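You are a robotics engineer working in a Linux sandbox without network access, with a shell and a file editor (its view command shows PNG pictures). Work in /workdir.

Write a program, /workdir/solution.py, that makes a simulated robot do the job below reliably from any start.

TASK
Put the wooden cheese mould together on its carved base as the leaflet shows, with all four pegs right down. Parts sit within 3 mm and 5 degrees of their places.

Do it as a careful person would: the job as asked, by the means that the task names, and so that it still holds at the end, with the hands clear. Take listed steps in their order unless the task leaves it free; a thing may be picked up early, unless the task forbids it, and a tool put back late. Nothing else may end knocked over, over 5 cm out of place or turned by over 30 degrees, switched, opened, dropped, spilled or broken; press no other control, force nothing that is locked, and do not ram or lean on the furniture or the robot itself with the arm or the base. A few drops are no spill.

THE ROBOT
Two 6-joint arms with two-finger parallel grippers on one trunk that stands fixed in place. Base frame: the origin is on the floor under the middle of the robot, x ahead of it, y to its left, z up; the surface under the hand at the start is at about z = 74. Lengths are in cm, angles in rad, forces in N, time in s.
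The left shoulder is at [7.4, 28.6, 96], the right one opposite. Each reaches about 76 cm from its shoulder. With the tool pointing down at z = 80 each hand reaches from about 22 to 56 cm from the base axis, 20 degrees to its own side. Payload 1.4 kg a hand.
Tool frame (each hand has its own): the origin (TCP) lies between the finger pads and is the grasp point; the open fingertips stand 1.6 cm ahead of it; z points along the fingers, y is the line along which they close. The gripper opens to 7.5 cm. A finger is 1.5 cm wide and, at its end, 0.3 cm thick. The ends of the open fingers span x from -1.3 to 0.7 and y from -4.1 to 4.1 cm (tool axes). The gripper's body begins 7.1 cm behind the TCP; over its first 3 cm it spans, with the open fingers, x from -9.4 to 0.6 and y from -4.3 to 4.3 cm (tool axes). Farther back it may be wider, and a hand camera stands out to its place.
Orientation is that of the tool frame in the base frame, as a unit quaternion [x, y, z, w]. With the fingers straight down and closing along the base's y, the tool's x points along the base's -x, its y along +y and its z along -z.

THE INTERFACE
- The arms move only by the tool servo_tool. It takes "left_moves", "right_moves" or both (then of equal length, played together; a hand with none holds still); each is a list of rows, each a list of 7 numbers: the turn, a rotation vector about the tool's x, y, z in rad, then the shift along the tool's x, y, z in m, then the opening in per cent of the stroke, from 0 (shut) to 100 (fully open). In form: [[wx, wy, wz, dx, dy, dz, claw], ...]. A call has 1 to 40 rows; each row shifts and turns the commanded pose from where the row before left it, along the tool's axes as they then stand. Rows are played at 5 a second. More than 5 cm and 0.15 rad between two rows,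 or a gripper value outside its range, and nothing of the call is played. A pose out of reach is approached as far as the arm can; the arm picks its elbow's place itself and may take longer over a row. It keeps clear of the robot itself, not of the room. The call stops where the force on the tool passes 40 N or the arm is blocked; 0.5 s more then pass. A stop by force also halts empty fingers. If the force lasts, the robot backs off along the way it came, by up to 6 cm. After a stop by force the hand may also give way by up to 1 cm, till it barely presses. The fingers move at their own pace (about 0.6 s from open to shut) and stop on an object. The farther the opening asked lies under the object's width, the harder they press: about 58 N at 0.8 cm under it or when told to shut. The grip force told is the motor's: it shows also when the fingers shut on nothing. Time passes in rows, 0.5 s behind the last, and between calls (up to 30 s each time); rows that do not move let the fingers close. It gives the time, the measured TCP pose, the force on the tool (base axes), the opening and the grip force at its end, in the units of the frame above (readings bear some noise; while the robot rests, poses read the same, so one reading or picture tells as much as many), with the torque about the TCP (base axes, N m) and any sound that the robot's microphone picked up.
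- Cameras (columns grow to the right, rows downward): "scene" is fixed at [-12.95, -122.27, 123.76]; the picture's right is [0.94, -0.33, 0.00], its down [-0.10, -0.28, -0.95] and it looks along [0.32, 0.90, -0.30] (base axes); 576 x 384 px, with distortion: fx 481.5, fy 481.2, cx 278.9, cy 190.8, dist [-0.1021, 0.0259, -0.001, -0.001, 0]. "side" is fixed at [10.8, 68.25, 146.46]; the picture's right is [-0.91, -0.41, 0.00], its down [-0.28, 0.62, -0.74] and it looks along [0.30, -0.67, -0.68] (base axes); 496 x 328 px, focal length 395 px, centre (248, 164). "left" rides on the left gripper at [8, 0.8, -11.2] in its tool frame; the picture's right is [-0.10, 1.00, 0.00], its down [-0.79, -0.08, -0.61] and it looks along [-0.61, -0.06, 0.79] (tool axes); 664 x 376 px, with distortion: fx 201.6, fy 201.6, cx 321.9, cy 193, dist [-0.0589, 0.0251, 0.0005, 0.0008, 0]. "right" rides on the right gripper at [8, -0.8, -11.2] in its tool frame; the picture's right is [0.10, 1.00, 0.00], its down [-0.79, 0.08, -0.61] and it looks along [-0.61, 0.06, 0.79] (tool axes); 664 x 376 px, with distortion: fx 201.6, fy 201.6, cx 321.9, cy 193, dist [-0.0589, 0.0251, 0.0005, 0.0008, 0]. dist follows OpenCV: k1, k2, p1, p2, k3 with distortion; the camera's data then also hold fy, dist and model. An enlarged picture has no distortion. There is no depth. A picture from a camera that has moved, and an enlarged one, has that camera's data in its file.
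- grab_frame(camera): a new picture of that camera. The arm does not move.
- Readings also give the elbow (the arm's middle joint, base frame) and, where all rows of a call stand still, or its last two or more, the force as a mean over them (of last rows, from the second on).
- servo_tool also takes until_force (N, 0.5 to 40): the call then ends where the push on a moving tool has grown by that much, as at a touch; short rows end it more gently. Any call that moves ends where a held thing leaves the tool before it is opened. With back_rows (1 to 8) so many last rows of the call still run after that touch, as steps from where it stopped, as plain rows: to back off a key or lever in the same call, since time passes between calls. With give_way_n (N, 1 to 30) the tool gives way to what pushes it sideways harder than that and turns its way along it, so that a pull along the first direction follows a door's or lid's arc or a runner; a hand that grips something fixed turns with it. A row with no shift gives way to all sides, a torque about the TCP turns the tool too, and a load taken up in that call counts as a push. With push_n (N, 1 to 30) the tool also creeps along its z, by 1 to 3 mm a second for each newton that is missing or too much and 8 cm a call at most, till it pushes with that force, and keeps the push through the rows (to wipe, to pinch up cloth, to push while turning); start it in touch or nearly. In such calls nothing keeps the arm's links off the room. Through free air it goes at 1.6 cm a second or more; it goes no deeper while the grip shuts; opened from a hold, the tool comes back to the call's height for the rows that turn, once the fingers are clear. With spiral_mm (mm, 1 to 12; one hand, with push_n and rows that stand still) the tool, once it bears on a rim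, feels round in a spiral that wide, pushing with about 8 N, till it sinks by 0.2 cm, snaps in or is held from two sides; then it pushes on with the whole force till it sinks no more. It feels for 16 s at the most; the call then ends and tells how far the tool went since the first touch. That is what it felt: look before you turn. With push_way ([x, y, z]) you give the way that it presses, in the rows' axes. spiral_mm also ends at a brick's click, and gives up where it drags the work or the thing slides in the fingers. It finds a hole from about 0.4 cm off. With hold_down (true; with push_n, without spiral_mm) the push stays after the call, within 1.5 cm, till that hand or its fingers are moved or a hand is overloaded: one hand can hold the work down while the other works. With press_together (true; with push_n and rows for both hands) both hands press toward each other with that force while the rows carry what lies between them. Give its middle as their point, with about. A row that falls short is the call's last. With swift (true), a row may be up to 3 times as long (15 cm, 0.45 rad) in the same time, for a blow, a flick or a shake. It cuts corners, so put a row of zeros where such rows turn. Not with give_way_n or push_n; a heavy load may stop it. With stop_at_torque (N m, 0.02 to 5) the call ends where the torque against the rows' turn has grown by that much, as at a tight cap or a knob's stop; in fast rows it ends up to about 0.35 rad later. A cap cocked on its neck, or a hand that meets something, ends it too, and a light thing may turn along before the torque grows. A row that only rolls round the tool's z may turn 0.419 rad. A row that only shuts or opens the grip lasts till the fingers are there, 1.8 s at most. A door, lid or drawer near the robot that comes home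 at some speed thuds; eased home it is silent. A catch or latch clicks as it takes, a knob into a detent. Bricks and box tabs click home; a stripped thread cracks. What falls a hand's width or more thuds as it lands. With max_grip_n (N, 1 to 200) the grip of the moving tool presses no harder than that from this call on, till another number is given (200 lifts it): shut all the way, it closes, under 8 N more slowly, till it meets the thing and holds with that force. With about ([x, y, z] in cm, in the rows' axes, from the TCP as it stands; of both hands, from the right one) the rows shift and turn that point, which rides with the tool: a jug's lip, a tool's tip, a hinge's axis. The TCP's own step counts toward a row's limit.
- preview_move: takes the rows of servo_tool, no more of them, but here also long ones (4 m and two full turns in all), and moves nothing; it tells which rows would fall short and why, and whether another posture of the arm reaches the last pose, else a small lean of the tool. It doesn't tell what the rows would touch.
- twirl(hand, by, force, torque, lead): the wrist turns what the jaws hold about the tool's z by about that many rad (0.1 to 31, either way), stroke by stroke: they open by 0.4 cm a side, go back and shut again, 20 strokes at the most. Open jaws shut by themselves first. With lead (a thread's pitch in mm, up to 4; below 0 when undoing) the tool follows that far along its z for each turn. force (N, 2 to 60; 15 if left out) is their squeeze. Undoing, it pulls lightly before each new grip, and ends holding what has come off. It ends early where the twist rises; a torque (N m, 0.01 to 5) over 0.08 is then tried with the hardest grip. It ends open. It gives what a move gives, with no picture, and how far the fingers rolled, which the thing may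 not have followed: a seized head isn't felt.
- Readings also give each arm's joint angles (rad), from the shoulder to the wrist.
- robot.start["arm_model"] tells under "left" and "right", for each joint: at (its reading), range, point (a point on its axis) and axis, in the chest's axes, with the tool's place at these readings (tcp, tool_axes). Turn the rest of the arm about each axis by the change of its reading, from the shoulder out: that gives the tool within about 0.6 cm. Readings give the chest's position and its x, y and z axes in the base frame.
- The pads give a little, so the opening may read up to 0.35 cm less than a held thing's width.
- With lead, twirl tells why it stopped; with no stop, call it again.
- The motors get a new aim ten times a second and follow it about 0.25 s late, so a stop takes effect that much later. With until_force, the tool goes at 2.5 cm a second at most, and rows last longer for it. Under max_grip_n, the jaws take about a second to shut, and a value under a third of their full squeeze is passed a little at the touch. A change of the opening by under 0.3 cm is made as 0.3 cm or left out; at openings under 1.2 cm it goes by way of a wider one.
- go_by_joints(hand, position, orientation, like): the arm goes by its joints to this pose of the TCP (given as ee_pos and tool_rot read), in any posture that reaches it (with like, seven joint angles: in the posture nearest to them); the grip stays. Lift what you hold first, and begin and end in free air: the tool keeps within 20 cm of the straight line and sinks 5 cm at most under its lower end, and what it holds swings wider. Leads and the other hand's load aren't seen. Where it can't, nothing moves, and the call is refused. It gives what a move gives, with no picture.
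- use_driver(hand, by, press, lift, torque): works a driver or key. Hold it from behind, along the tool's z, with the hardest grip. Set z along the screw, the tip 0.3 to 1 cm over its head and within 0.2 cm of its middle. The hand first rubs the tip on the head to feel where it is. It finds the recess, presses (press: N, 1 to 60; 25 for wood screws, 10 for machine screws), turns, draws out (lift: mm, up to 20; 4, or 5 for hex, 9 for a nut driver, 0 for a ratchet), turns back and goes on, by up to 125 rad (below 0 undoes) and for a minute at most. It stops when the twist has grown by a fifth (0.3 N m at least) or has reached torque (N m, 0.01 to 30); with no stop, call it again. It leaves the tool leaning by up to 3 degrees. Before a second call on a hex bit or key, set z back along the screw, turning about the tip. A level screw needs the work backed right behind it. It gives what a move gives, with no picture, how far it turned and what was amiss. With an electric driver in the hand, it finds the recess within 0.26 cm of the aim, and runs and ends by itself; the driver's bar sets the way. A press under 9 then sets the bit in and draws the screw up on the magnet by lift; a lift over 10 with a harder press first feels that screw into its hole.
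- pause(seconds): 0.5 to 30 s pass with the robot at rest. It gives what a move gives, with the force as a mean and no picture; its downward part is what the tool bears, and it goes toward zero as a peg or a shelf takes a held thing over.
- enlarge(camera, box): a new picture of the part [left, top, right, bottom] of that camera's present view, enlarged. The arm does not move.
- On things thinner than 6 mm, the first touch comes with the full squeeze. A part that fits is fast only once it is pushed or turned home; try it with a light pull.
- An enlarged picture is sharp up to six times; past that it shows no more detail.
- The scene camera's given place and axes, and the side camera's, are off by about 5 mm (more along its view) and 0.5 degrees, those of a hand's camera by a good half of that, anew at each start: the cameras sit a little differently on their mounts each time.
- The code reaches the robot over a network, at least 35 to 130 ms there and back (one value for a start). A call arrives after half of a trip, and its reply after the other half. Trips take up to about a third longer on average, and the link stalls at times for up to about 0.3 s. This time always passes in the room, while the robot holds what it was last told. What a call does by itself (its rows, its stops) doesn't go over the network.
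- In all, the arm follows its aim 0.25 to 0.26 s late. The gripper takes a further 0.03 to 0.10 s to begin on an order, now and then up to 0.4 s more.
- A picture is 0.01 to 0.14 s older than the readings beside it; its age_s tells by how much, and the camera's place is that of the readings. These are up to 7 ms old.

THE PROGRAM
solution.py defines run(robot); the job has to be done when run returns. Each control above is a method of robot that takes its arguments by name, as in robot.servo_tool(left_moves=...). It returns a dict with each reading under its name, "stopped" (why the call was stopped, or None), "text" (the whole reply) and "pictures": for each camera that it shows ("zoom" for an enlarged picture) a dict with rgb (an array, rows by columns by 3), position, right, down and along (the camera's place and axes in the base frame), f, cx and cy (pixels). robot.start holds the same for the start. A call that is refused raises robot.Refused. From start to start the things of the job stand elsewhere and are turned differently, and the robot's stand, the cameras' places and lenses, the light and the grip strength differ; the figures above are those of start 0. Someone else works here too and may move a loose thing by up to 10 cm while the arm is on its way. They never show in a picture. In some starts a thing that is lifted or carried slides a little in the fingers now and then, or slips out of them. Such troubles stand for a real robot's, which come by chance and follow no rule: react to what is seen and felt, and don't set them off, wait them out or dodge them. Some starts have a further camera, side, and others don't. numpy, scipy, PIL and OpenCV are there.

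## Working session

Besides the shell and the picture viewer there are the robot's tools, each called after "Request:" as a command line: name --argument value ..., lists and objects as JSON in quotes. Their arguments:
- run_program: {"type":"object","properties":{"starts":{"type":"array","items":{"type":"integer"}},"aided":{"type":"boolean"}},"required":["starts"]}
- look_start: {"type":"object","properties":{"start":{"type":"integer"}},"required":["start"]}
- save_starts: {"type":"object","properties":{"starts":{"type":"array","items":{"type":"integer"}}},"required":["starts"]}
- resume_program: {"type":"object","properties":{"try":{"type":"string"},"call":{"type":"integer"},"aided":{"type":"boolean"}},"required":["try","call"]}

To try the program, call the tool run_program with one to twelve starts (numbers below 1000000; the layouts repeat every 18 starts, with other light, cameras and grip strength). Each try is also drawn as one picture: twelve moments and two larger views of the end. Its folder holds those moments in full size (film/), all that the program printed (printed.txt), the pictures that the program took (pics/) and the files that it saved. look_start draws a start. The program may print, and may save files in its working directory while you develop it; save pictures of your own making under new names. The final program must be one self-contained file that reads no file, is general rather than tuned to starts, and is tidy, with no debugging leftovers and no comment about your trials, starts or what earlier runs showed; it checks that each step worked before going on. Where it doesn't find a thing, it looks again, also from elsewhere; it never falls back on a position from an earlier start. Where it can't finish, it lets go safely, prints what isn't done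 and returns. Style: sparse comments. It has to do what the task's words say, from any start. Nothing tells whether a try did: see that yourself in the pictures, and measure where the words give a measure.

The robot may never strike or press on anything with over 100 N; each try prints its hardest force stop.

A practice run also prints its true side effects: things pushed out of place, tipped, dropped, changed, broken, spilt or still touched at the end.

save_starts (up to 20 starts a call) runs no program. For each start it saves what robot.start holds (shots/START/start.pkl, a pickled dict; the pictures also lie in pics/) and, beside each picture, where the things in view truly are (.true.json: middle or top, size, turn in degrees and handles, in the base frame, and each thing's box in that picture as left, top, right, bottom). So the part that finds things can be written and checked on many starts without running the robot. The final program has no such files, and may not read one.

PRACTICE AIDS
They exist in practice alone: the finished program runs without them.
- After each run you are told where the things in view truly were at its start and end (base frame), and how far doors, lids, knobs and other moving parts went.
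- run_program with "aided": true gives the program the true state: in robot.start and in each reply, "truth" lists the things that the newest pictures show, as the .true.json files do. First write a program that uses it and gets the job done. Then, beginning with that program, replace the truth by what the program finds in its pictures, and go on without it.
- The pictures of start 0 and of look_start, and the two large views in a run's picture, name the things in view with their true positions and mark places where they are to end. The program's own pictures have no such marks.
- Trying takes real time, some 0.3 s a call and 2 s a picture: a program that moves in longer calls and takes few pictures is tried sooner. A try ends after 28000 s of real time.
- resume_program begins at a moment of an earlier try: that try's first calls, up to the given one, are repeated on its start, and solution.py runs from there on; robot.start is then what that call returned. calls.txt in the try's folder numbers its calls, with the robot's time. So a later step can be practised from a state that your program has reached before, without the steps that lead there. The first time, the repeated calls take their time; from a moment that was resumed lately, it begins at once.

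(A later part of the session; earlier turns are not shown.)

```bash
cd /workdir && cat src/g_plan.py src/i_run.py
```

```text
# ---------------------------------------------------------------- planning

def holds(places, tilts):
    """Tool poses in a part's frame, and the risk in each."""
    ways = [(p, tilt) for p in places for tilt in tilts]
    return (np.array([shift(*p) @ DOWN @ turn(y=-tilt * DEG) @ shift(z=-0.7) for p, tilt in ways]),
            np.array([0.05 * p[0] ** 2 + 2 * (p[2] - places[0][2]) + ((tilt - 5) / 25) ** 2 for p, tilt in ways]))


def spins(n):
    return np.array([turn(z=2 * np.pi * k / n) for k in range(n)])


TILTS = range(-20, 36, 5)
WALL_HOLDS = holds([(x, 0, z) for x in (-3, -1.5, 0, 1.5, 3) for z in (4.3, 5.1)], TILTS)
HOLDS = {TENON: WALL_HOLDS, SLOTTED: WALL_HOLDS, PEG: holds([(0, 0, 6.35)], TILTS),
         BASE: holds([(x, s * 7.07, DECK + 0.75) for x in (-3.6, 0, 3.6) for s in (-1, 1)], range(-5, 36, 5))}
SPINS = {TENON: spins(2), SLOTTED: spins(2), PEG: spins(24), BASE: spins(2)}
OPENING = {TENON: 3.2, SLOTTED: 3.2, PEG: 2.9, BASE: 2.0}
GRIPPED = {TENON: 1.55, SLOTTED: 1.55, PEG: 1.58, BASE: 0.68}
# A standing wall may be taken askew: it rights itself between the closing fingers.
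SKEWS = np.array([0, -12, 12, -24, 24]) * DEG

# A wall's seat has its y pointing outward, a peg's its x.
SEATS = {TENON: [S @ shift(0, SEAT, DECK) for S in spins(2)],
         SLOTTED: [S @ flat(5.8, 0, DECK, -np.pi / 2) for S in spins(2)],
         PEG: [S @ shift(HOLE_X, u * SEAT, DECK + WALL_H - PEG_SHAFT) for S in spins(2) for u in (-1, 1)]}
APPROACH = {TENON: [shift(), shift(z=2.5), shift(0, -2.8, 2.5)], SLOTTED: [shift(), shift(0, 4.8, 1), shift(0, 5.3, 3)],
            PEG: [shift(z=0.5), shift(z=4.5), shift(GAUGE_X - HOLE_X, 0, 7)]}
HOPELESS = 40.0


def shortfall(room, enough, least):
    return 5 * (np.maximum(enough - room, 0) / (enough - least)) ** 2 + HOPELESS * (room < least)


def reach_risk(side, tools):
    return shortfall(leeway(side, tools).min(0), 4.0, 0.8)


def crowd_risk(tools, gap, things):
    near = [t for t in things if np.linalg.norm(tools[..., :2, 3] - t.T[:2, 3], axis=-1).min() < 28]
    return shortfall(clearance(tools, gap, near).min(0), 1.0, 0.2)


def stand_risk(tools, gap):
    if tools[..., 0, 3].min() > 33:
        return 0.0
    return shortfall(clearance(tools, gap, ROBOT).min(0), 2.6, 0.0)


@functools.lru_cache(None)
def seat_ways(shape, k):
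    """Tool poses (step, spin, hold) in the base's frame for filling a seat, and their risk amid the other parts."""
    seat = SEATS[shape][k]
    tools = (seat @ np.array(APPROACH[shape]))[:, None, None] @ SPINS[shape][:, None] @ HOLDS[shape][0]
    stages = list(SEATS)[:list(SEATS).index(shape) + 1]
    others = [Thing(kind, T) for kind in stages for T in SEATS[kind] if T is not seat]
    risk = crowd_risk(tools, OPENING[shape], others) + HOLDS[shape][1]
    if shape is PEG:
        outward = np.sign(seat[0, 3]) * ((tools[1] @ shift(8, 0, -11.2))[..., 0, 3] - seat[0, 3])
        risk = risk + np.interp(outward, (-3, 0), (2.5, 0)) + (np.minimum(TILTS, 0) / 8) ** 2
    return tools, risk


def put_risk(side, base, shape, k, things):
    tools, risk = seat_ways(shape, k)
    tools = base @ tools
    risk = risk + reach_risk(side, tools) + stand_risk(tools, OPENING[shape])
    return risk + crowd_risk(tools, OPENING[shape], things) if things else risk


def pick_ways(side, part, things):
    """Poses in which the fingers may meet the part, and the risk (way, hold) in each."""
    skews = SKEWS[:1] if part.shape in (PEG, BASE) else SKEWS
    poses = np.array([part.T @ shift(z=5) @ turn(x=a) @ shift(z=-5) @ S for a in skews for S in SPINS[part.shape]])
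    tools = np.array([poses, poses @ shift(z=3)])[:, :, None] @ HOLDS[part.shape][0]
    gap = OPENING[part.shape]
    risk = reach_risk(side, tools) + stand_risk(tools, gap) + crowd_risk(tools, gap, [t for t in things if t is not part])
    return poses, risk + np.repeat(6 * np.abs(skews), len(SPINS[part.shape]))[:, None]


def matchings(risk):
    """The least total risk of giving each part (row) a seat (column), and that choice of seats."""
    rows = range(len(risk))
    return min((sum(risk[i][k] for i, k in zip(rows, order)), order) for order in itertools.permutations(range(len(risk[0])), len(risk)))


def vantage(base):
    """The side and tool pose for a slanting view across the tenon walls, which shows heights apart from shifts."""
    ways = list(itertools.product((0, 180), range(-45, 46, 15), (8, 16, 24), (25, 29)))
    sight = shift(8, 0, -11.2) @ turn(y=-22 * DEG)
    tools = np.array([base.T @ flat(0, 0, 5, (90 + half + off) * DEG) @ DOWN @ turn(y=-tilt * DEG) @ turn(y=-22 * DEG)
                      @ shift(z=-reach) @ inv(sight) for half, off, tilt, reach in ways])
    plain = np.array([(off / 25) ** 2 + ((tilt - 24) / 12) ** 2 + reach / 10 for _, off, tilt, reach in ways])
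    risk = np.array([plain + reach_risk(side, tools[None]) + stand_risk(tools[None], 7.5) for side in (1, -1)])
    side, k = np.unravel_index(risk.argmin(), risk.shape)
    return (1, -1)[side], tools[k]


def footprint(thing):
    (x0, y0, _), (x1, y1, _) = thing.shape.pts.min(0), thing.shape.pts.max(0)
    t = np.linspace(0, 1, 13)
    xs, ys = x0 + t * (x1 - x0), y0 + t * (y1 - y0)
    return apply(thing.T, np.vstack([box(xs, (y0, y1), (1,)), box((x0, x1), ys, (1,))]))


def better_place(things, base):
    """Where to draw the base so that the arms reach every seat: (its poses on the way, side, hold), or None to leave it."""
    loose = [t for t in things if t is not base]
    picks = {side: {t: pick_ways(side, t, things)[1].min(0) for t in loose if t.shape in SEATS} for side in (1, -1)}

    def job_risk(T):
        total = 0.0
        for shape, seats in SEATS.items():
            puts = {side: [put_risk(side, T, shape, k, ()).min(0) for k in range(len(seats))] for side in picks}
            total += matchings([[min((picks[side][t] + puts[side][k]).min() for side in picks) for k in range(len(seats))]
                                for t in loose if t.shape is shape])[0]
        return total

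    def route(move, haste):
        """Poses on the way; with haste the turn comes before the shift."""
        return [moved(base.T, np.r_[move[:2] * s ** haste, 0, 0, 0, move[2] * (1 - (1 - s) ** haste)]) for s in np.arange(1, 9) / 8]

    rims = np.vstack([footprint(t) for t in loose if not t.on])
    grabs = {side: pick_ways(side, base, things)[1] + HOLDS[BASE][1] for side in picks}
    best, choice = job_risk(base.T) - 6, None
    moves = box(np.arange(-15, 2, 1.5), np.arange(-12, 13, 2), np.arange(-72, 73, 12) * DEG)
    efforts = 0.3 * np.hypot(moves[:, 0], moves[:, 1]) + 3 * np.abs(moves[:, 2])
    for effort, move in zip(np.sort(efforts), moves[np.argsort(efforts)]):
        if effort + 4 > best:
            break
        room, path = max(((distance(rims, [Thing(BASE, T) for T in path]), path) for path in (route(move, 1), route(move, 2.5))),
                         key=lambda way: way[0])
        if room < 0.5 or apply(path[-1], BASE.pts)[:, 0].min() < max(rims[:, 0].min(), 23):
            continue
        risk = effort + 2 * max(2.5 - room, 0) + job_risk(path[-1])
        if risk < best:
            tools = np.array(path[1::2])[:, None, None] @ SPINS[BASE][:, None] @ HOLDS[BASE][0]
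            crowd = crowd_risk(tools, OPENING[BASE], loose) + stand_risk(tools, OPENING[BASE])
            for side, grab in grabs.items():
                both = risk + 0.5 * (grab + crowd + reach_risk(side, tools))
                if both.min() < best:
                    spin, hold = np.unravel_index(both.argmin(), both.shape)
                    best, choice = both.min(), (path, side, SPINS[BASE][spin] @ HOLDS[BASE][0][hold])
    return choice


def run(robot):
    job = Job(robot)
    undone = job.work()
    job.clear()
    print('Not done: ' + '; '.join(undone) if undone else 'The mould is put together.')
```

```bash
cd /workdir && cat src/h_job.py
```

```text
# ---------------------------------------------------------------- the job

class Job(Finder):
    def stray(self, arm):
        """The held part's pose in the seat it is meant for."""
        return inv(self.base.T @ arm.seat) @ arm.load

    def aim(self, arm, T):
        """The tool pose that holds the part at T in the seat it is meant for."""
        return self.base.T @ arm.seat @ T @ inv(arm.grip)

    def grasp(self, arm, part, way, hold):
        """Closes the fingers on a part; `way` is the pose, in its own frame, in which they are to meet it."""
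        def goal(up):
            return part.T @ way @ shift(z=up) @ hold

        anchor, fine = part.on or part, 0.13 if part.shape is PEG else 0.22
        if abs(arm.gap - OPENING[part.shape]) > 0.2:
            arm.set_claw(OPENING[part.shape])
        self.go(arm, goal(6))
        self.see(arm, anchor, 2.2)
        hover = 2.2 if part.shape in (PEG, BASE) else 3.2
        arm.slide(goal(hover), pace=1.0)
        self.see(arm, anchor)
        arm.settle(goal(hover), (0, 0, 1), (0.3, 0.25, 0.4, 0.035, 0.035, 0.035), goal(0), tries=5)
        arm.slide(goal(0), pace=0.8)
        arm.settle(goal(0), (0, 0, 1), (1.2 * fine, fine, fine, 0.025, 0.03, 0.025), goal(0), tries=5)
        miss = inv(arm.T) @ goal(0)
        arm.set_claw(0)
        if not GRIPPED[part.shape] - 0.35 < arm.gap < GRIPPED[part.shape] + 0.35:
            raise Trouble(f'the {arm.name} hand missed the {part.name}')
        if part.on is self.base:
            self.see(arm, self.base)
            arm.grip, arm.slack, arm.seat = inv(arm.T) @ part.T @ way, FIRM, part.seat @ way
        else:
            arm.grip, arm.slack, arm.seat = twist(np.r_[miss[:3, 3], rotv(miss)] * (1, 0, 1, 0, 1, 0)) @ inv(hold), LOOSE, None
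        arm.held, part.on, part.T = part, None, arm.load

    def let_go(self, arm, seated):
        part, arm.held = arm.held, None
        part.T, part.on, part.seat = arm.load, self.base if seated else None, arm.seat
        if seated and part.shape is PEG:
            part.seat = shift(*(inv(self.base.T) @ self.peg_place(arm, HOLE_X, WALL_H - PEG_SHAFT))[:3, 3])
            part.T = pose(self.base.T[:3, :3], part.T[:3, 3])
        arm.set_claw(OPENING[part.shape])
        arm.slide(shift(z=4) @ arm.T, pace=0.8)

    def draw_base(self, path, side, hold):
        """Pinches a rail of the base and slides it along the path."""
        arm, base = self.arms[side < 0], self.base
        moves = [offset(base.T, T) for T in path]
        self.grasp(arm, base, np.eye(4), hold)
        goals = [moved(shift(z=0.1) @ base.T, move) for move in moves]
        arm.slide(*(goals @ inv(arm.grip)), pace=1.0)
        aim = goals[-1]
        for _ in range(3):
            miss = offset(arm.load, goals[-1]) * (1, 1, 0, 0, 0, 1)
            if np.linalg.norm(miss) > 0.6 or abs(miss[5]) > 0.05:
                aim = moved(aim, miss)
                arm.slide(aim @ inv(arm.grip), pace=0.6)
        arm.relax()
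        self.let_go(arm, False)
        base.T = flat(*base.T[:2, 3], TABLE_Z, yaw_of(base.T))
        self.see(arm, base, 1.5)

    def land(self, arm, height):
        """Lowers the held part till it stands on something that is about so high."""
        arm.sink(arm.load[2, 3] - height + 0.3)
        for _ in range(4):
            before = arm.load[2, 3]
            arm.press(shift(z=-0.3) @ arm.T, 3)
            if before - arm.load[2, 3] < 0.3:
                break
        arm.relax()

    def gauge(self, arm, height, region=None):
        """The held part stands this high on the base: that tells how far off it is along the line of sight.
        A wall is first let settle flat between the fingers."""
        part = arm.held
        wall = part.shape is not PEG
        if wall:
            arm.set_claw(THICK + 0.7)
            arm.set_claw(0)
        arm.slack = FIRM
        view = self.see(arm, self.base, 0.6, region)
        grip, share = arm.grip, part.share
        foot = shift(wall * part.shape.solids[0].pts[:, 0].max() * np.sign((inv(arm.load) @ arm.camera)[0, 3]))
        T = arm.load @ foot @ turn(y=wall * np.arcsin(arm.load[2, 0]))
        sight = (T - arm.camera)[:3, 3]
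        arm.grip = inv(arm.T) @ shift(*sight / sight[2] * (self.base.T[2, 3] + height - T[2, 3])) @ T @ inv(foot)
        arm.slack = ON_EDGE if wall else ON_TIP
        self.look(arm, view, self.base)
        arm.slack = FIRM
        if part.share < share - (0.25 if wall else 0.12):
            arm.grip = grip

    def put_tenon(self, arm):
        """Leaning a little, the wall is drawn across the groove till its lower edge catches in it."""
        base, inward = self.base, 2.8 * np.sign(inv(arm.seat)[1, 3])

        def goal(across, up, lean=4 * DEG):
            return self.aim(arm, shift(0, across, up) @ turn(x=lean))

        def height():
            return self.stray(arm)[2, 3]

        self.go(arm, goal(inward, 4.8, 0))
        self.see(arm, base, 2.2)
        for attempt, start in enumerate((0.15, 0.25, 0.1, 0.35, 0.0)):
            if attempt == 2 or arm.slack == LOOSE:
                arm.rise(1.3 - height())
                arm.slide(goal(inward, 1.8, 0), pace=0.8)
                self.see(arm, base)
                arm.settle(goal(inward, 0.6, 0), arm.grip[:3, 3], (0.25, 0.4, 0.3, 0.02, 0.03, 0.03), base.T, 0.8)
                self.land(arm, TABLE_Z + BASE_H)
                self.gauge(arm, BASE_H)
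            arm.rise(1.3 - height())
            arm.slide(goal(start, 1.2), pace=0.8)
            self.see(arm, base)
            arm.settle(goal(start, 0.6), arm.grip[:3, 3], (0.15, 0.08, 0.25, 0.015, 0.015, 0.008), base.T, 0.35)
            arm.sink(height() - 0.35)
            for across in (-0.3, -0.7, -1.1, -1.6):
                if height() > 0.3:
                    arm.slide(goal(across, -0.05), pace=0.25)
            arm.relax()
            self.see(arm, base)
            if height() < 0.4:
                arm.slide(goal(0, -0.1, 0), pace=0.3)
                arm.press(goal(0, 0, 0), 4)
                arm.relax()
                self.see(arm, base)
                if height() < 0.2:
                    return
        raise Trouble('a tenon wall does not go into its groove')

    def right_tenon(self, arm):
        """Works a wall that has ridden up back into its groove, and slides it to the middle."""
        if max(apply(self.stray(arm), ((-5, 0, 0), (5, 0, 0)))[:, 2]) > 0.2:
            for across in (0.5, -0.5, 0):
                arm.slide(self.aim(arm, shift(0, across, -0.1)), pace=0.25, force=-3 * UP)
        beyond = 0.0
        for left in range(5, -1, -1):
            arm.relax()
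            self.see(arm, self.base)
            off = self.stray(arm)[0, 3]
            if abs(off) < 0.15 or not left:
                break
            beyond = beyond * (beyond * off < 0) - (left < 5) * np.clip(0.7 * off, -0.6, 0.6)
            arm.slide(self.aim(arm, shift(beyond)), pace=0.3)

    def outward(self, arm):
        """The held slotted wall's seat in the world, with its y away from the base's middle."""
        return self.base.T @ min(SEATS[SLOTTED], key=lambda T: np.linalg.norm((T - arm.seat)[:3, 3]))

    def tips(self, arm):
        """The ends of the tenons that the held slotted wall passes over."""
        ends = np.array([apply(inv(self.outward(arm)) @ t.T, ((-9, 0, 3), (9, 0, 3))) for t in self.all(TENON, self.base)])
        return ends[range(2), ends[..., 1].argmax(1)]

    def before_tenons(self, arm, along, out, up=0.0):
        return shift(*self.outward(arm)[:3, :3] @ (along, out, up)) @ self.aim(arm, np.eye(4))

    def put_slotted(self, arm):
        """Sets the wall down on the base, before the tenons, and pushes it over them."""
        def goal(out, up):
            tips = self.tips(arm)
            return self.before_tenons(arm, tips[:, 0].mean(), tips[:, 1].max() + THICK / 2 + out, up)

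        self.go(arm, goal(1.8, 5.8))
        self.see(arm, self.base, 2.2)
        arm.slide(goal(1.2, 3), goal(0.8, 1.0), pace=0.6)
        self.see(arm, self.base)
        arm.settle(goal(0.5, 0), apply(arm.grip, (0, 0, 3)), (0.1, 0.15, 0.2, 0.02, 0.015, 0.012), self.outward(arm), 0.5)
        self.land(arm, TABLE_Z + DECK)
        self.see(arm, self.base)
        self.gauge(arm, DECK)
        self.push_home(arm)

    def push_home(self, arm):
        """Slides the held wall along the base, over the tenons and up to their shoulders."""
        def slots():
            return apply(inv(self.outward(arm)) @ arm.load, ((-SEAT, 0, 3), (SEAT, 0, 3)))

        def goal(out):
            return self.before_tenons(arm, 0.7 * self.tips(arm)[:, 0].mean(), out)

        def push(out, force):
            arm.slide(goal(out), pace=0.3, force=-force * self.outward(arm)[:3, 1] - 1.5 * UP)

        def lack():
            """How far the wall has still to go till it is over the ends of both tenons."""
            return slots()[:, 1].max() - THICK / 2 - self.tips(arm)[:, 1].min() + 0.55

        for attempt in range(7):
            if lack() < 0:
                break
            for _ in range(3):
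                aim = goal(slots()[:, 1].mean()), apply(arm.grip, (0, 0, 3)), (0.08, 0.25, 0.3, 0.03, 0.02, 0.02), self.outward(arm)
                if arm.settle(*aim, tries=0):
                    break
                arm.settle(*aim, tries=3, free=False)
                self.see(arm, self.base)
            if slots()[:, 2].max() > 3.07 or attempt:
                self.gauge(arm, DECK)
            before, drag = self.tips(arm)[:, 1], 0.8
            for _ in range(4):
                out = slots()[:, 1].mean() - min(lack() + 0.15, 1.2)
                push(out, drag)
                self.see(arm, self.base)
                drag += np.clip(slots()[:, 1].mean() - out, -0.3, 0.8)
                if lack() < 0 or (before - self.tips(arm)[:, 1]).max() > 0.25:
                    break
        else:
            raise Trouble('a slotted wall does not go over the tenons')
        for force in (1.3, 2, 3, 4, 5.5):
            push(-0.1, force)
            arm.relax()
            self.see(arm, self.base)
            if slots()[:, 1].max() < 0.06:
                break

    def peg_wall(self, arm):
        return min(self.all(TENON, self.base), key=lambda t: np.linalg.norm((t.T - self.base.T @ arm.seat)[:3, 3]))

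    def peg_place(self, arm, along=HOLE_X, height=TENON_TOP):
        """The held peg's pose with its tip on a point of the tenon wall in which its hole is."""
        seat, wall = self.base.T @ arm.seat, self.peg_wall(arm)
        spot = apply(wall.T, (np.sign((inv(wall.T) @ seat)[0, 3]) * along, 0, height))
        return flat(*spot[:2], TABLE_Z + DECK + height, yaw_of(seat))

    def peg_miss(self, arm):
        """How far the held peg's tip is beside its hole, and above the hole's mouth."""
        miss = (arm.load - self.peg_place(arm))[:3, 3]
        return np.hypot(*miss[:2]), miss[2]

    def corner(self, arm):
        return apply(self.peg_place(arm), box((-3, 3), (-3, 3), (-2, 2)))

    def put_peg(self, arm):
        base = self.base

        def goal(along, height):
            return self.peg_place(arm, along, height) @ inv(arm.grip)

        def rise(height):
            arm.rise(TABLE_Z + DECK + height - arm.load[2, 3])

        def look():
            self.see(arm, base, 0.5, self.corner(arm))
            return self.peg_miss(arm)

        def gauge():
            rise(WALL_H + 1.2)
            arm.slide(goal(GAUGE_X, WALL_H + 1.5), pace=0.6)
            arm.slack = LOOSE
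            look()
            arm.settle(goal(GAUGE_X, WALL_H), arm.grip[:3, 3], (0.25, 0.2, 0.3, 0.025, 0.025, 0.1), base.T, 0.8)
            self.land(arm, TABLE_Z + DECK + WALL_H)
            self.gauge(arm, DECK + WALL_H, self.corner(arm))

        def descend():
            """Down past the slotted wall, wide of it."""
            rise(WALL_H + 1.1)
            arm.slide(goal(HOLE_X + 0.4, WALL_H + 1), pace=0.6)
            arm.settle(goal(HOLE_X + 0.4, WALL_H + 0.8), arm.grip[:3, 3], (0.25, 0.3, 0.5, 0.03, 0.03, 0.1), base.T, tries=3)
            arm.slide(goal(HOLE_X + 0.4, TENON_TOP + 0.8), pace=0.5)

        def enter():
            for _ in range(4):
                if look()[1] > 1.6 or arm.slack == LOOSE:
                    return False
                aim = goal(HOLE_X, TENON_TOP), arm.grip[:3, 3], (0.08, 0.08, 0.15, 0.025, 0.025, 0.1), base.T, 0.4
                if arm.settle(*aim, tries=0):
                    break
                arm.settle(*aim, tries=5)
            arm.sink(self.peg_miss(arm)[1] + 0.8)
            arm.slack = IN_HOLE
            arm.press(shift(z=-0.3) @ arm.T, 4)
            for force in (7, 12):
                arm.press(shift(z=-0.3) @ arm.T, force)
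                arm.relax()
                aside, over = look()
                if not -0.45 < over < -0.22:
                    break
            return over < -0.33 and aside < 0.4

        self.go(arm, goal(GAUGE_X, WALL_H + 3.5))
        self.see(arm, base, 2.2)
        for attempt in range(8):
            if attempt % 2 == 0 or arm.slack == LOOSE:
                gauge()
            if self.peg_miss(arm)[1] > 1.5:
                descend()
            if enter():
                return self.drive(arm)
            if self.caught(arm):
                return
            rise(TENON_TOP + 1)
        raise Trouble('a peg does not find its hole')

    def caught(self, arm):
        """Lifts a pressed peg a little and tells whether its wall comes along; if so, both are set down again."""
        if arm.slack != IN_HOLE:
            return False
        wall, start = self.peg_wall(arm), arm.T
        hole = apply(inv(wall.T), self.peg_place(arm)[:3, 3])
        arm.rise(0.6)
        view = self.close_up(arm, self.base, 0.5, self.corner(arm))
        item = self.match(arm, view, arm.camera, self.base, 0.6)[2][self.things.index(wall)]
        if item.share > 0.6 and np.linalg.norm(apply(item.T - wall.T, hole)) < 0.3:
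            arm.slack = FIRM
            return False
        arm.slide(start, pace=0.3)
        arm.press(shift(z=-0.3) @ start, 8)
        arm.relax()
        return True

    def drive(self, arm):
        """Presses the held peg down its hole, no harder than it needs."""
        def left():
            return self.stray(arm)[2, 3]

        force, last, arm.slack = 10, left(), IN_HOLE
        while force < 33:
            before = left()
            arm.press(self.peg_place(arm, HOLE_X, WALL_H - PEG_SHAFT + max(before - 0.6, 0)) @ inv(arm.grip), force)
            if left() < -0.012 * force or before - left() < 0.3 or self.peg_miss(arm)[0] > 0.7:
                arm.relax()
                self.see(arm, self.base, 0.5, self.corner(arm))
                if self.peg_miss(arm)[0] > 0.5:
                    raise Trouble('a peg has left its hole')
                tips = apply(arm.T, gripper_points(arm.gap))[:, 2].min() - (TABLE_Z + DECK + WALL_H)
                if left() < 0.1 or last - 0.06 < left() and (left() < 0.25 or tips < 0.12):
                    break
                last = left()
            force += 4 * (before - left() < 0.8)
        arm.relax()

    def put(self, arm):
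        {TENON: self.put_tenon, SLOTTED: self.put_slotted, PEG: self.put_peg}[arm.held.shape](arm)
        self.let_go(arm, True)

    def free_seats(self, shape):
        return [k for k, seat in enumerate(SEATS[shape]) if self.vacant(self.base, seat)]

    def fill(self, shape, free):
        """Takes one loose part of this shape to one of the free seats; the hardest of the moves first."""
        base = self.base
        parts = [t for t in self.all(shape) if t.on is not base]
        options = {}
        for part, arm in itertools.product(parts, self.arms):
            poses, pick = pick_ways(arm.side, part, self.things)
            others = [t for t in self.things if base not in (t, t.on) and t is not part]
            for k in free:
                put = put_risk(arm.side, base.T, shape, k, others)
                risk = pick.min(0) + put.min(0)
                h = risk.argmin()
                options.setdefault((part, k), []).append(
                    (risk[h], arm, inv(part.T) @ poses[pick[:, h].argmin()], HOLDS[shape][0][h], SPINS[shape][put[:, h].argmin()]))
        best = {key: min(ways, key=lambda way: way[0]) for key, ways in options.items()}
        order = matchings([[best[part, k][0] for k in free] for part in parts])[1]
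        part, k = max(((part, free[i]) for part, i in zip(parts, order)),
                      key=lambda key: (distance(key[0].pts, [base]) < 1, best[key][0]))
        self.move(part, SEATS[shape][k], *best[part, k])

    def move(self, part, seat, risk, arm, way, hold, spin):
        self.grasp(arm, part, way, hold)
        arm.seat, part.mends = seat @ spin, 0
        arm.slide(shift(z=3.5) @ arm.T, pace=0.6)
        self.put(arm)

    def fault(self, part):
        """How far a seated part is off, as a multiple of what is let pass."""
        T = inv(self.base.T @ part.seat) @ part.T
        if part.shape is PEG:
            return T[2, 3] / 0.16
        ends = apply(T, ((-5, 0, 0), (5, 0, 0)))
        if part.shape is SLOTTED:
            out = ends[:, 1] * -np.sign(inv(part.seat)[1, 3])
            return max(out.mean() / 0.2, out.max() / 0.28)
        return max(ends[:, 2].max() / 0.3, abs(T[0, 3]) / 0.4 * bool(self.free_seats(SLOTTED)))

    def inspect(self):
        """The seated parts that are off their places, in the order of building."""
        side, goal = vantage(self.base)
        arm = self.arms[side < 0]
        self.go(arm, goal)
        self.look(arm, self.see(arm, self.base, 2.2), self.base, play=ASKEW)
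        seated = [t for shape in SEATS for t in self.all(shape, self.base)]
        for part in seated:
            if part.share < 0.3:
                part.on = None
                raise Trouble(f'a {part.name} is not in its place')
        return [t for t in seated if self.fault(t) > (1, 1, 1.4, 1.8)[min(t.mends, 3)]]

    def mend(self, part):
        part.mends += 1
        ways, (tools, risk) = SPINS[part.shape], HOLDS[part.shape]
        risk = risk + np.array([pick_ways(arm.side, part, self.things)[1][:len(ways)] for arm in self.arms])
        a, k, h = np.unravel_index(risk.argmin(), risk.shape)
        arm = self.arms[a]
        self.grasp(arm, part, ways[k], shift(z=0.35 * (part.shape is PEG)) @ tools[h])
        {TENON: self.right_tenon, SLOTTED: self.push_home, PEG: self.drive}[part.shape](arm)
        self.let_go(arm, True)

    def build(self):
        """Goes on from whatever state the mould is in; gives the parts that stay off their places."""
        for arm in self.arms:
            if arm.held:
                self.put(arm)
        if not self.all(TENON, self.base) and (move := better_place(self.things, self.base)):
            self.draw_base(*move)
        while True:
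            faults = self.inspect() if self.all(TENON, self.base) else []
            open_shapes = [shape for shape in SEATS if self.free_seats(shape)]
            if mendable := [t for t in faults if t.mends < 5]:
                self.mend(mendable[0])
            elif open_shapes:
                self.fill(open_shapes[0], self.free_seats(open_shapes[0]))
            else:
                return faults

    def engaged(self, arm):
        """Whether the held part is so far in its seat that it must not be lifted."""
        if arm.seat is None or arm.held.mends:
            return arm.seat is not None
        x, y, z = self.stray(arm)[:3, 3]
        if arm.held.shape is PEG:
            return z < 2.3 and np.hypot(x, y) < 0.7 or self.caught(arm)
        return z < 0.35 and np.hypot(x, y) < 5

    def back_off(self, arm):
        """Brings a hand up from the work; it keeps a part that has no footing."""
        with contextlib.suppress(Trouble):
            arm.relax()
        if arm.held and (arm.held is self.base or self.engaged(arm)):
            self.let_go(arm, arm.held is not self.base)
        elif not arm.held and not arm.claw:
            arm.set_claw(arm.gap + 1.6)
        if arm.T[2, 3] < 90:
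            arm.slide(shift(z=5) @ arm.T, pace=0.8)

    def set_down(self, arm):
        """Leaves the held part on a clear spot of the table."""
        spots = box(np.arange(28, 46, 2), arm.side * np.arange(6, 46, 2), (TABLE_Z,))
        spot = spots[distance(spots[:, None], [t for t in sum(self.lost, self.things) if t is not arm.held]).argmax()]
        goal = flat(*spot, yaw_of(arm.load)) @ inv(arm.grip)
        self.go(arm, shift(z=1.5) @ goal)
        self.land(arm, TABLE_Z)
        self.let_go(arm, False)

    def work(self):
        """Gives what is left undone."""
        undone, searches = [], 0
        for _ in range(12):
            try:
                self.survey()
                return [f'a {part.name} is not right in its place' for part in self.build()]
            except Trouble as trouble:
                undone, searches = [str(trouble)], searches + bool(self.lost)
                print('Starting over from what is there:', trouble)
            for arm in self.arms:
                with contextlib.suppress(Trouble):
                    self.back_off(arm)
            if searches == 2:
                break
        return undone + [f'{len(free)} x {NAMES[shape]} not put in' for shape in SEATS if (free := self.free_seats(shape))]

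    def clear(self):
        for arm in self.arms:
            with contextlib.suppress(Trouble):
                if arm.held:
                    self.set_down(arm)
                self.park(arm)
```

```bash
cd /workdir && cat src/c_fit.py src/f_find.py
```

```text
# ---------------------------------------------------------------- fitting shapes to pictures

class View:
    """An undistorted picture with its camera."""

    def __init__(self, pic):
        R = np.array([pic['right'], pic['down'], pic['along']], float).T
        u, _, vt = np.linalg.svd(R)
        self.C = pose(u @ vt, pic['position'])
        self.f, self.c = float(pic['f']), np.array([pic['cx'], pic['cy']], float)
        rgb = np.ascontiguousarray(pic['rgb'][..., :3])
        self.size = np.array(rgb.shape[1::-1])
        self.K = np.array([[self.f, 0, self.c[0]], [0, pic.get('fy', self.f), self.c[1]], [0, 0, 1]])
        self.dist = np.array(pic.get('dist', np.zeros(5)), float)
        if self.dist.any():
            ideal = np.array([[self.f, 0, self.c[0]], [0, self.f, self.c[1]], [0, 0, 1]])
            maps = cv2.initUndistortRectifyMap(self.K, self.dist, None, ideal, tuple(map(int, self.size)), cv2.CV_32FC1)
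            rgb = cv2.remap(rgb, *maps, cv2.INTER_LINEAR, borderMode=cv2.BORDER_REPLICATE)
        self.rgb = rgb
        self.soft = cv2.GaussianBlur(rgb.astype(np.float32), (0, 0), 0.8)

    def project(self, X):
        return X[..., :2] / np.maximum(X[..., 2:], 0.5) * self.f + self.c

    def rays(self, uv):
        return np.concatenate([(uv - self.c) / self.f, np.ones(uv.shape[:-1] + (1,))], axis=-1)

    def inside(self, uv, margin=0):
        return ((uv > margin) & (uv < self.size - 1 - margin)).all(axis=-1)


def sample(image, uv):
    return cv2.remap(image, uv.astype(np.float32), None, cv2.INTER_LINEAR, borderMode=cv2.BORDER_REPLICATE)


class Item:
    """A shape in a fit. Its pose is in the world, or in the camera if it rides along.
    slack (shift, turn; in its own axes, about pivot) is how far the fit may move it."""

    def __init__(self, shape, T, slack=0.0, rides=False, used=True, pivot=(0, 0, 0)):
        self.shape, self.T, self.rides, self.used = shape, T.copy(), rides, used
        self.slack = np.maximum(np.ones(6) * slack, 1e-4)
        self.pivot = shift(*pivot)
        self.seen = self.found = 0

    @property
    def share(self):
        return self.found / max(self.seen, 1)


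def seen_from(C, items):
    return [item.T if item.rides else inv(C) @ item.T for item in items]


def tint(rgb):
    v = np.log(rgb + 6.0)
    return np.stack([v[..., 0] - v[..., 1], v[..., 1] - v[..., 2]], axis=-1)


def cast(rays, items, poses, grow=0.0):
    """Depth, item number and face normal of what each ray from the camera meets first."""
    depth, who, normal = np.full(len(rays), 1e3), np.full(len(rays), -1), np.zeros((len(rays), 3))
    unit = rays / np.linalg.norm(rays, axis=1, keepdims=True)
    for k, (item, T) in enumerate(zip(items, poses)):
        for solid in item.shape.solids:
            pts = apply(T, solid.pts)
            mid = pts.mean(0)
            reach = np.linalg.norm(pts - mid, axis=1).max() + 2 * grow
            near = np.flatnonzero(mid @ mid - np.maximum(unit @ mid, 0) ** 2 < reach ** 2)
            if not len(near):
                continue
            n = solid.planes[:, :3] @ T[:3, :3].T
            slope = rays[near] @ n.T
            slope[np.abs(slope) < 1e-9] = 1e-9
            t = (n @ T[:3, 3] - solid.planes[:, 3] + grow) / slope
            entries = np.where(slope < 0, t, -1e9)
            enter, leave = entries.max(1), np.where(slope > 0, t, 1e9).min(1)
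            hit = (enter < leave) & (enter > 0.5) & (enter < depth[near])
            i = near[hit]
            depth[i], who[i], normal[i] = enter[hit], k, n[entries.argmax(1)[hit]]
    return depth, who, normal


EDGE, MARK, LINE = range(3)


def segments(shape, eye):
    """The shape's segments that can show from eye (in its frame), and their kinds."""
    segs, kinds = [], []
    for solid in shape.solids:
        height = solid.planes[:, :3] @ eye + solid.planes[:, 3]
        a, b = solid.edges[:, 2], solid.edges[:, 3]
        sharp = (solid.planes[a, :3] * solid.planes[b, :3]).sum(1) < 0.55
        crease = sharp & (np.minimum(height[a], height[b]) > 0.12 * np.linalg.norm(eye - solid.pts.mean(0)))
        segs.append(solid.pts[solid.edges[(height[a] * height[b] < 0) | crease, :2]])
        kinds += [EDGE] * len(segs[-1])
    for flat_segs, kind in ((shape.marks, MARK), (shape.lines, LINE)):
        segs.append(flat_segs[flat_segs[:, 0, 2] < eye[2] - 1])
        kinds += [kind] * len(segs[-1])
    return np.vstack(segs), np.array(kinds)


def outline(view, items, poses, pitch=6.0):
    """Points along the visible edges: place in their item, item, pixel, normal, kind, step in tint, weight."""
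    parts = []
    for k, (item, T) in enumerate(zip(items, poses)):
        if not item.used:
            continue
        segs, kinds = segments(item.shape, inv(T)[:3, 3])
        ends = apply(T, segs)
        span = np.diff(view.project(ends), axis=1)[:, 0]
        length = np.linalg.norm(span, axis=1)
        count = np.where((ends[..., 2].min(1) > 1) & (length > 0.5), np.minimum(np.ceil(length / pitch), 150), 0).astype(int)
        i = np.repeat(np.arange(len(segs)), count)
        t = (np.arange(len(i)) - np.repeat(np.cumsum(count) - count, count) + 0.5) / count[i]
        X = segs[i, 0] + t[:, None] * (segs[i, 1] - segs[i, 0])
        n = span[i, ::-1] * (1, -1) / length[i, None]
        parts.append((X, np.full(len(i), k), apply(T, X), n, kinds[i], np.minimum(length[i] / count[i] / pitch, 1)))
    X, own, Xc, n, kind, weight = map(np.concatenate, zip(*parts))
    uv = view.project(Xc)
    keep = view.inside(uv, 4)
    X, own, Xc, n, kind, weight, uv = (v[keep] for v in (X, own, Xc, n, kind, weight, uv))
    rays = view.rays(np.vstack([uv, uv - 1.5 * n, uv + 1.5 * n]))
    depth, who, normal = (v.reshape(3, len(uv), *v.shape[1:]) for v in cast(rays, items, poses))
    colour = np.array([item.shape.colour for item in items] + [GREY])[who]
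    gap = ((rays.reshape(3, -1, 3)[2] * depth[2, :, None] - rays.reshape(3, -1, 3)[1] * depth[1, :, None]) * normal[1]).sum(1)
    smooth = ((normal[1] * normal[2]).sum(1) > 0.88) & (np.abs(gap) < 0.2) & (colour[1] == colour[2])
    keep = (depth[0] > Xc[:, 2] - 0.12) & ((who[1] == own) | (who[2] == own)) & ((kind != EDGE) | ~smooth)
    gripper = [k for k, item in enumerate(items) if item.shape.colour == BLACK]
    if gripper:
        hidden = cast(rays[:len(uv)], [items[k] for k in gripper], [poses[k] for k in gripper], 0.15)[0] < Xc[:, 2]
        keep &= ~hidden | np.isin(own, gripper)
    step = TINT[colour[2]] - TINT[colour[1]]
    dark = SHADE[colour[2]] - SHADE[colour[1]]
    return tuple(v[keep] for v in (X, own, uv, n, kind, step, dark, weight))


def suits(rise, change, kind, step, dark):
    """How well (0 to 1) steps in brightness and tint suit each point of an outline."""
    size = np.linalg.norm(step, axis=1)[:, None]
    match = (change[..., 0] * step[:, :1] + change[..., 1] * step[:, 1:]) / np.maximum(size, 0.1) ** 2
    suit = np.where(size > 0.1, np.clip((match - 0.12) / 0.35, 0, 1), np.clip(5 * np.abs(rise) - 0.1, 0, 0.5))
    suit = np.maximum(suit, np.clip((-rise * dark[:, None] - 0.06) / 0.3, 0, 0.8) * ((match > -0.6) | (np.abs(dark) > 0.5)[:, None]))
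    return np.where((kind == MARK)[:, None], np.clip((-rise - 0.03) / 0.12, 0, 1), suit)


def scan(view, items, poses, chosen, moves, reach):
    """How well the chosen items' edges lie within reach (pixels) of the picture's after each move (camera frame)."""
    X, own, _, n, kind, step, dark, weight = outline(view, items, poses, 9.0)
    keep = np.isin(own, chosen) & (kind != LINE)
    if keep.sum() < 6:
        return np.zeros(len(moves))
    X, own, n, kind, step, dark, weight = (v[keep] for v in (X, own, n, kind, step, dark, weight))
    Xc = np.einsum('nij,nj->ni', np.array(poses)[own], np.c_[X, np.ones(len(X))])
    uv = view.project((Xc @ moves[:, :3].reshape(-1, 4).T).reshape(len(X), -1, 3).astype(np.float32))
    shade = cv2.GaussianBlur(np.dstack([np.log(view.soft.mean(2) + 12), tint(view.soft)]), (0, 0), reach / 2.5)
    change = sample(shade, uv + reach * n[:, None]) - sample(shade, uv - reach * n[:, None])
    suit = np.where(view.inside(uv), suits(0.7 * change[..., 0], 0.6 * change[..., 1:], kind, step, dark), 0.3)
    return weight @ suit / weight.sum()


def grid(*ranges):
    """Small moves (shift, turn) on a grid; each range is (axis, extent, step)."""
    axes = [np.zeros(1)] * 6
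    for axis, extent, step in ranges:
        axes[axis] = np.arange(-(n := round(extent / step)), n + 1) * step
    v = np.stack(np.meshgrid(*axes), -1).reshape(-1, 6)
    moves = np.tile(np.eye(4), (len(v), 1, 1))
    moves[:, :3, :3], moves[:, :3, 3] = Rot.from_rotvec(v[:, 3:]).as_matrix(), v[:, :3]
    return moves


def edge_candidates(view, uv, n, kind, step, dark, window):
    """Offsets along each normal at which the picture has an edge, and how well each suits (0 to 1)."""
    s = np.arange(-window - 4, window + 5)
    line = uv[:, None] + s[None, :, None] * n[:, None]
    along = n[:, None, ::-1] * (1, -1)
    rgb = sum(sample(view.soft, line + k * along) for k in (-1.5, 0, 1.5)) / 3
    lum = np.log(rgb.mean(2) + 12)
    slope = np.linalg.norm(rgb[:, 4:-2] - rgb[:, 2:-4], axis=2)
    trough = (lum[:, :-6] + lum[:, 6:]) / 2 - lum[:, 3:-3]
    peaks = np.where((kind == LINE)[:, None], trough, slope)
    a, b, c = peaks[:, :-2], peaks[:, 1:-1], peaks[:, 2:]
    offset = s[4:-4] + np.clip(0.5 * (a - c) / np.minimum(a - 2 * b + c, -1e-6), -0.5, 0.5)
    hue = tint(rgb)
    suit = suits(lum[:, 6:-2] - lum[:, 2:-6], hue[:, 7:-1] - hue[:, 1:-7], kind, step, dark)
    thin = np.minimum(lum[:, 1:-7], lum[:, 7:-1]) - lum[:, 4:-4]
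    suit = np.where((kind == LINE)[:, None], np.clip((thin - 0.02) / 0.08, 0, 1), suit)
    strongest = cv2.dilate(b.astype(np.float32), np.ones((1, 7), np.uint8))
    suit = suit * ((b > a) & (b >= c)) * (b / np.maximum(strongest, 1e-6)) ** 2 * view.inside(line[:, 4:-4], 1)
    best = np.argsort(-suit, axis=1)[:, :6]
    return np.take_along_axis(offset, best, 1), np.take_along_axis(suit, best, 1)


def twist(v):
    return pose(rotm(v[3:]), v[:3])


def fit(view, C, items, slack, pivot, windows=(24, 12, 6, 4)):
    """Moves the camera C (by about slack, in the axes of the pose pivot) and the items till their edges
    lie on the picture's. Gives the camera's pose."""
    sigma = np.concatenate([np.maximum(np.ones(6) * slack, 1e-4)] + [item.slack for item in items])
    x = np.zeros(len(sigma))
    rides = np.array([item.rides for item in items])
    eye = inv(C) @ pivot

    def frames():
        world = eye @ twist(x[:6])
        own = [(np.eye(4) if item.rides else world @ inv(pivot)) @ item.T @ item.pivot @ twist(x[6 * k + 6:6 * k + 12])
               for k, item in enumerate(items)]
        return world, own, [F @ inv(item.pivot) for F, item in zip(own, items)]

    own, weight, good = np.zeros(0, int), np.zeros(0), np.zeros(0)
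    for window in windows:
        X, own, uv, n, kind, step, dark, weight = outline(view, items, frames()[2])
        good = np.zeros(len(X))
        if len(X) < 8:
            break
        offset, suit = edge_candidates(view, uv, n, kind, step, dark, window)
        goal = (uv * n).sum(1)[:, None] + offset
        for width in np.geomspace(window / 2.5, max(window / 8, 0.8), 6):
            world, pivots, poses = frames()
            P = np.array(poses)[own]
            Xc = np.einsum('nij,nj->ni', P[:, :3, :3], X) + P[:, :3, 3]
            miss = goal - (view.project(Xc) * n).sum(1)[:, None]
            w = suit * np.exp(-0.5 * (miss / width) ** 2)
            total = w.sum(1)
            r = (w * miss).sum(1) / (total + 1e-9)
            w = weight * total / (total + 0.15) * np.maximum(suit.max(1), 0.2) / (2.0 * width) ** 2
            grad = np.c_[n, -(n * Xc[:, :2]).sum(1) / Xc[:, 2]] * view.f / Xc[:, 2:]
            J = np.zeros((len(X), len(x)))
            for k, (F, rows) in enumerate([(world, ~rides[own])] + [(F, own == k) for k, F in enumerate(pivots)]):
                lever = np.cross(Xc[rows] - F[:3, 3], grad[rows])
                J[rows, 6 * k:6 * k + 6] = np.c_[grad[rows] @ F[:3, :3], lever @ F[:3, :3]]
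            H = (J.T * w) @ J + np.diag(sigma ** -2.0)
            x += np.linalg.solve(H, J.T @ (w * r) - x / sigma ** 2)
            good = (suit * (np.abs(miss) < 1.6)).max(1) > 0.15
        weight = weight * np.where((kind == EDGE) & ~step.any(1), 0.3, 1)
    for k, item in enumerate(items):
        item.T = item.T @ item.pivot @ twist(x[6 * k + 6:6 * k + 12]) @ inv(item.pivot)
        item.seen, item.found = weight[own == k].sum(), (weight * good)[own == k].sum()
    return pivot @ inv(eye @ twist(x[:6]))


def gripper_items(mount, gap, used=False):
    """The gripper as its own camera sees it; mount is the camera's pose in the tool."""
    T = inv(mount)
    return [Item(FINGERS[s], T @ shift(y=s * gap / 2), rides=True, used=used) for s in (-1, 1)] + [
        Item(PALM, T, rides=True, used=False)]


# ---------------------------------------------------------------- finding things

ON_SIDE = shift(0, WALL_H / 2, THICK / 2) @ turn(x=np.pi / 2)
RESTS = {BASE: [np.eye(4)], BLOCK: [np.eye(4)], TENON: [np.eye(4), ON_SIDE], SLOTTED: [np.eye(4), ON_SIDE],
         PEG: [shift(-3.5, 0, 0.29) @ turn(y=84 * DEG)]}
# For the left hand: x, y, z, heading and tilt.
LOOKOUTS = [(41, 22, 100.5, 0, 7), (26, 22, 100.5, 0, 2), (38, 34, 99.5, -70, 0), (36, 6, 99, 0, 8), (36, 42, 100.5, 20, 5),
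            (47, 12, 96, -20, 12), (27, 12, 97, -40, -4)]


def shades(view):
    return np.dstack([tint(view.soft), np.log(view.soft.mean(2) + 12)])


def table_shade(view, C):
    uv = view.project(apply(inv(C), box(np.arange(28, 62, 2), np.arange(-50, 51, 2), (TABLE_Z,))))
    return np.median(sample(shades(view), uv[view.inside(uv)][None])[0], axis=0)


def colours(view, C, grey, hiders):
    """Each pixel's colour; BLACK where the hiders are."""
    shade = shades(view) - grey
    colour = np.linalg.norm(shade[:, :, None, :2] - TINT[:BLACK], axis=3).argmin(2)
    colour[(colour == PALE) & (shade[..., 2] < -0.55)] = GREY
    w, h = view.size // 4
    rays = view.rays(box(range(w), range(h), (0,))[:, :2] * 4 + 1.5)
    hidden = cast(rays, hiders, seen_from(C, hiders), 0.3)[1].reshape(w, h).T >= 0
    return np.where(cv2.resize(hidden.astype(np.uint8), colour.shape[::-1]), BLACK, colour)


def patches(colour, kinds):
    return cv2.morphologyEx(np.isin(colour, kinds).astype(np.uint8), cv2.MORPH_OPEN, np.ones((3, 3), np.uint8))


@functools.lru_cache(None)
def probes(shape):
    """Points spread over a shape's edges."""
    ends = np.vstack([s.pts[s.edges[:, :2]] for s in shape.solids])
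    pts = np.vstack([ends[:, 0] + t * (ends[:, 1] - ends[:, 0]) for t in np.linspace(0, 1, 9)])
    chosen = [pts[0]]
    for _ in range(40):
        chosen.append(pts[np.linalg.norm(pts[:, None] - chosen, axis=2).min(1).argmax()])
    return np.array(chosen)


def candidates(view, C, colour, spots, thing, rest):
    """Poses over the spots in which a thing that rests so would fill a patch of its colour, and their misfit."""
    shape = thing.shape
    mask = patches(colour, (PALE, BROWN) if shape is BLOCK else shape.colour)
    inward = cv2.distanceTransform(mask, cv2.DIST_L2, 3) - cv2.distanceTransform(1 - mask, cv2.DIST_L2, 3)
    hidden = patches(colour, (BLACK, PALE, BROWN) if shape is BASE else BLACK)

    def depths(pts):
        X = apply(inv(C), pts)
        uv = view.project(X)
        return sample(inward, uv) * X[..., 2] / view.f, (sample(hidden, uv) > 0) | ~view.inside(uv)

    pts = apply(rest, probes(shape))
    depth, unseen = depths(spots[:, None] + pts.mean(0))
    spots = spots[(depth[:, 0] > -0.5) | unseen[:, 0] & (shape is BASE)]
    if not len(spots):
        return
    yaws = yaw_of(thing.T) + np.arange(-90, 270 if shape is PEG else 90, 7.5) * DEG
    misfit = []
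    for yaw in yaws:
        depth, unseen = depths(spots[:, None] + apply(turn(z=yaw), pts))
        outside = np.where(unseen, 0.35, np.clip(-depth, 0, 1.5)).mean(1)
        rim = np.sort(np.where(unseen, 1.0, np.clip(depth, 0, 2)), axis=1)[:, :len(pts) // 2].mean(1)
        misfit.append(outside + 0.4 * rim)
    misfit, best = np.min(misfit, axis=0), np.argmin(misfit, axis=0)
    for _ in range(3):
        k = misfit.argmin()
        if misfit[k] < (0.5 if shape is BASE else 0.3):
            yield misfit[k], flat(*spots[k], yaws[best[k]]) @ rest
        misfit[np.linalg.norm(spots - spots[k], axis=1) < 7] = 9


class Finder(Bench):
    @contextlib.contextmanager
    def supposing(self, family, T):
        """Tries a lost family at T; it stays there if it is taken off the lost list meanwhile."""
        poses, move = [t.T for t in family], T @ inv(family[0].T)
        for t in family:
            t.T = move @ t.T
        self.things += family
        yield family[0]
        if family in self.lost:
            del self.things[-len(family):]
            for t, before in zip(family, poses):
                t.T = before

    def offers(self, arm, view, grey, spots):
        """Misfit, lost family and pose for the patches over these spots."""
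        hiders = gripper_items(arm.mount, arm.gap) + [Item(t.shape, t.T) for t in self.things if t is not self.base]
        colour = colours(view, arm.camera, grey, hiders)
        if self.base in self.things:
            spots = spots + BASE_H * UP * (distance(spots[:, None] + UP, [self.base]) < 0)[:, None]
        for family in {f[0].shape: f for f in self.lost}.values():
            free = np.ones(len(spots), bool)
            for t in self.things:
                if not t.on and t is not self.base and t is not arm.held and PEG not in (t.shape, family[0].shape):
                    free &= np.linalg.norm(spots[:, :2] - t.middle[:2], axis=1) > (10 if t.shape is family[0].shape else 4.5)
            for rest in RESTS[family[0].shape] if free.any() else ():
                for misfit, T in candidates(view, arm.camera, colour, spots[free], family[0], rest):
                    yield misfit, family, T

    def identify(self, arm, grey, pts):
        """Zooms in on these points, and tells whether a lost thing was found there."""
        view, near = arm.picture(around(pts, 3.5)), np.arange(-4, 4.1, 0.5)
        fits = []
        for _, family, T in list(self.offers(arm, view, grey, box(pts[:, 0].mean() + near, pts[:, 1].mean() + near, (TABLE_Z,)))):
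            with self.supposing(family, T) as root:
                fits.append((self.match(arm, view, next(self.guesses(arm, view, root, 2)), root, 3)[0], family, T))
        share, family, T = max(fits, key=lambda f: f[0], default=(0, None, None))
        if share > 0.65:
            with self.supposing(family, T) as root:
                if self.sees(arm, view, root, 0.5) and self.look(arm, view, root, 3, 0.8):
                    self.lost.remove(family)
                    return True
        return False

    def sees(self, arm, view, thing, share=0.8):
        """Whether so much of the thing is in the view and not behind the robot's stand."""
        X, stand = apply(inv(arm.camera) @ thing.T, probes(thing.shape)), [Item(STAND, np.eye(4))]
        free = cast(X / X[:, 2:], stand, seen_from(arm.camera, stand))[0] > X[:, 2]
        return thing in self.things and (free & view.inside(view.project(X))).mean() > share

    def try_holes(self, arm, family, root, seats):
        """Looks whether a lost peg stands in one of these holes."""
        view, peg = self.close_up(arm, root, 4), family[0]
        for seat in seats:
            if family in self.lost and self.vacant(root, seat):
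                peg.on, peg.seat = root, seat
                with self.supposing(family, root.T @ seat @ shift(z=1)):
                    if self.look(arm, view, root, 2) and peg.share > 0.75:
                        self.lost.remove(family)
                    else:
                        peg.on = None

    def search(self, arm):
        """Goes through the patches of wood in the hand's view, the likeliest first."""
        view, tried, misses = arm.picture(), [], 0
        grey = table_shade(view, arm.camera)
        if self.sees(arm, view, self.base):
            self.look(arm, self.close_up(arm, self.base, 4), self.base, 4, 0.75)
        spots = box(np.arange(14, 70), np.arange(-60, 61), (TABLE_Z,))
        spots = spots[np.linalg.norm(spots[:, :2] - arm.camera[:2, 3], axis=1) < 36]
        while self.lost and misses < 3:
            offers = [(misfit - 0.25 * (family[0] is self.base), apply(T, family[0].shape.pts))
                      for misfit, family, T in self.offers(arm, view, grey, spots)]
            offers = [(misfit, pts) for misfit, pts in offers
                      if all(np.linalg.norm(apply(arm.T, p) - pts.mean(0)) > 5 for p in tried)]
            if not offers:
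                break
            pts = min(offers, key=lambda offer: offer[0])[1]
            tried.append(apply(inv(arm.T), pts.mean(0)))
            misses += not self.identify(arm, grey, pts)
        for root, seats in ((self.block, BLOCK_SEATS), (self.base, SEATS[PEG])):
            for family in [f for f in self.lost if f[0].shape is PEG and self.sees(arm, view, root)]:
                self.try_holes(arm, family, root, seats)

    def survey(self):
        """Finds anew everything that is not in a hand."""
        held = [arm.held for arm in self.arms if arm.held]
        self.lost += [self.family(t) for t in self.things if not t.on and t not in held]
        self.things = held
        for (x, y, z, heading, tilt), arm in itertools.product(LOOKOUTS, self.arms):
            if not self.lost and all(arm.calibrated for arm in self.arms):
                break
            with contextlib.suppress(Trouble):
                self.go(arm, flat(x, y * arm.side, z, heading * arm.side * DEG) @ DOWN @ turn(y=-tilt * DEG))
            if not arm.calibrated and not arm.held:
                self.calibrate(arm)
            self.search(arm)
        if self.lost:
            raise Trouble('not found: ' + ', '.join(family[0].name for family in self.lost))
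```

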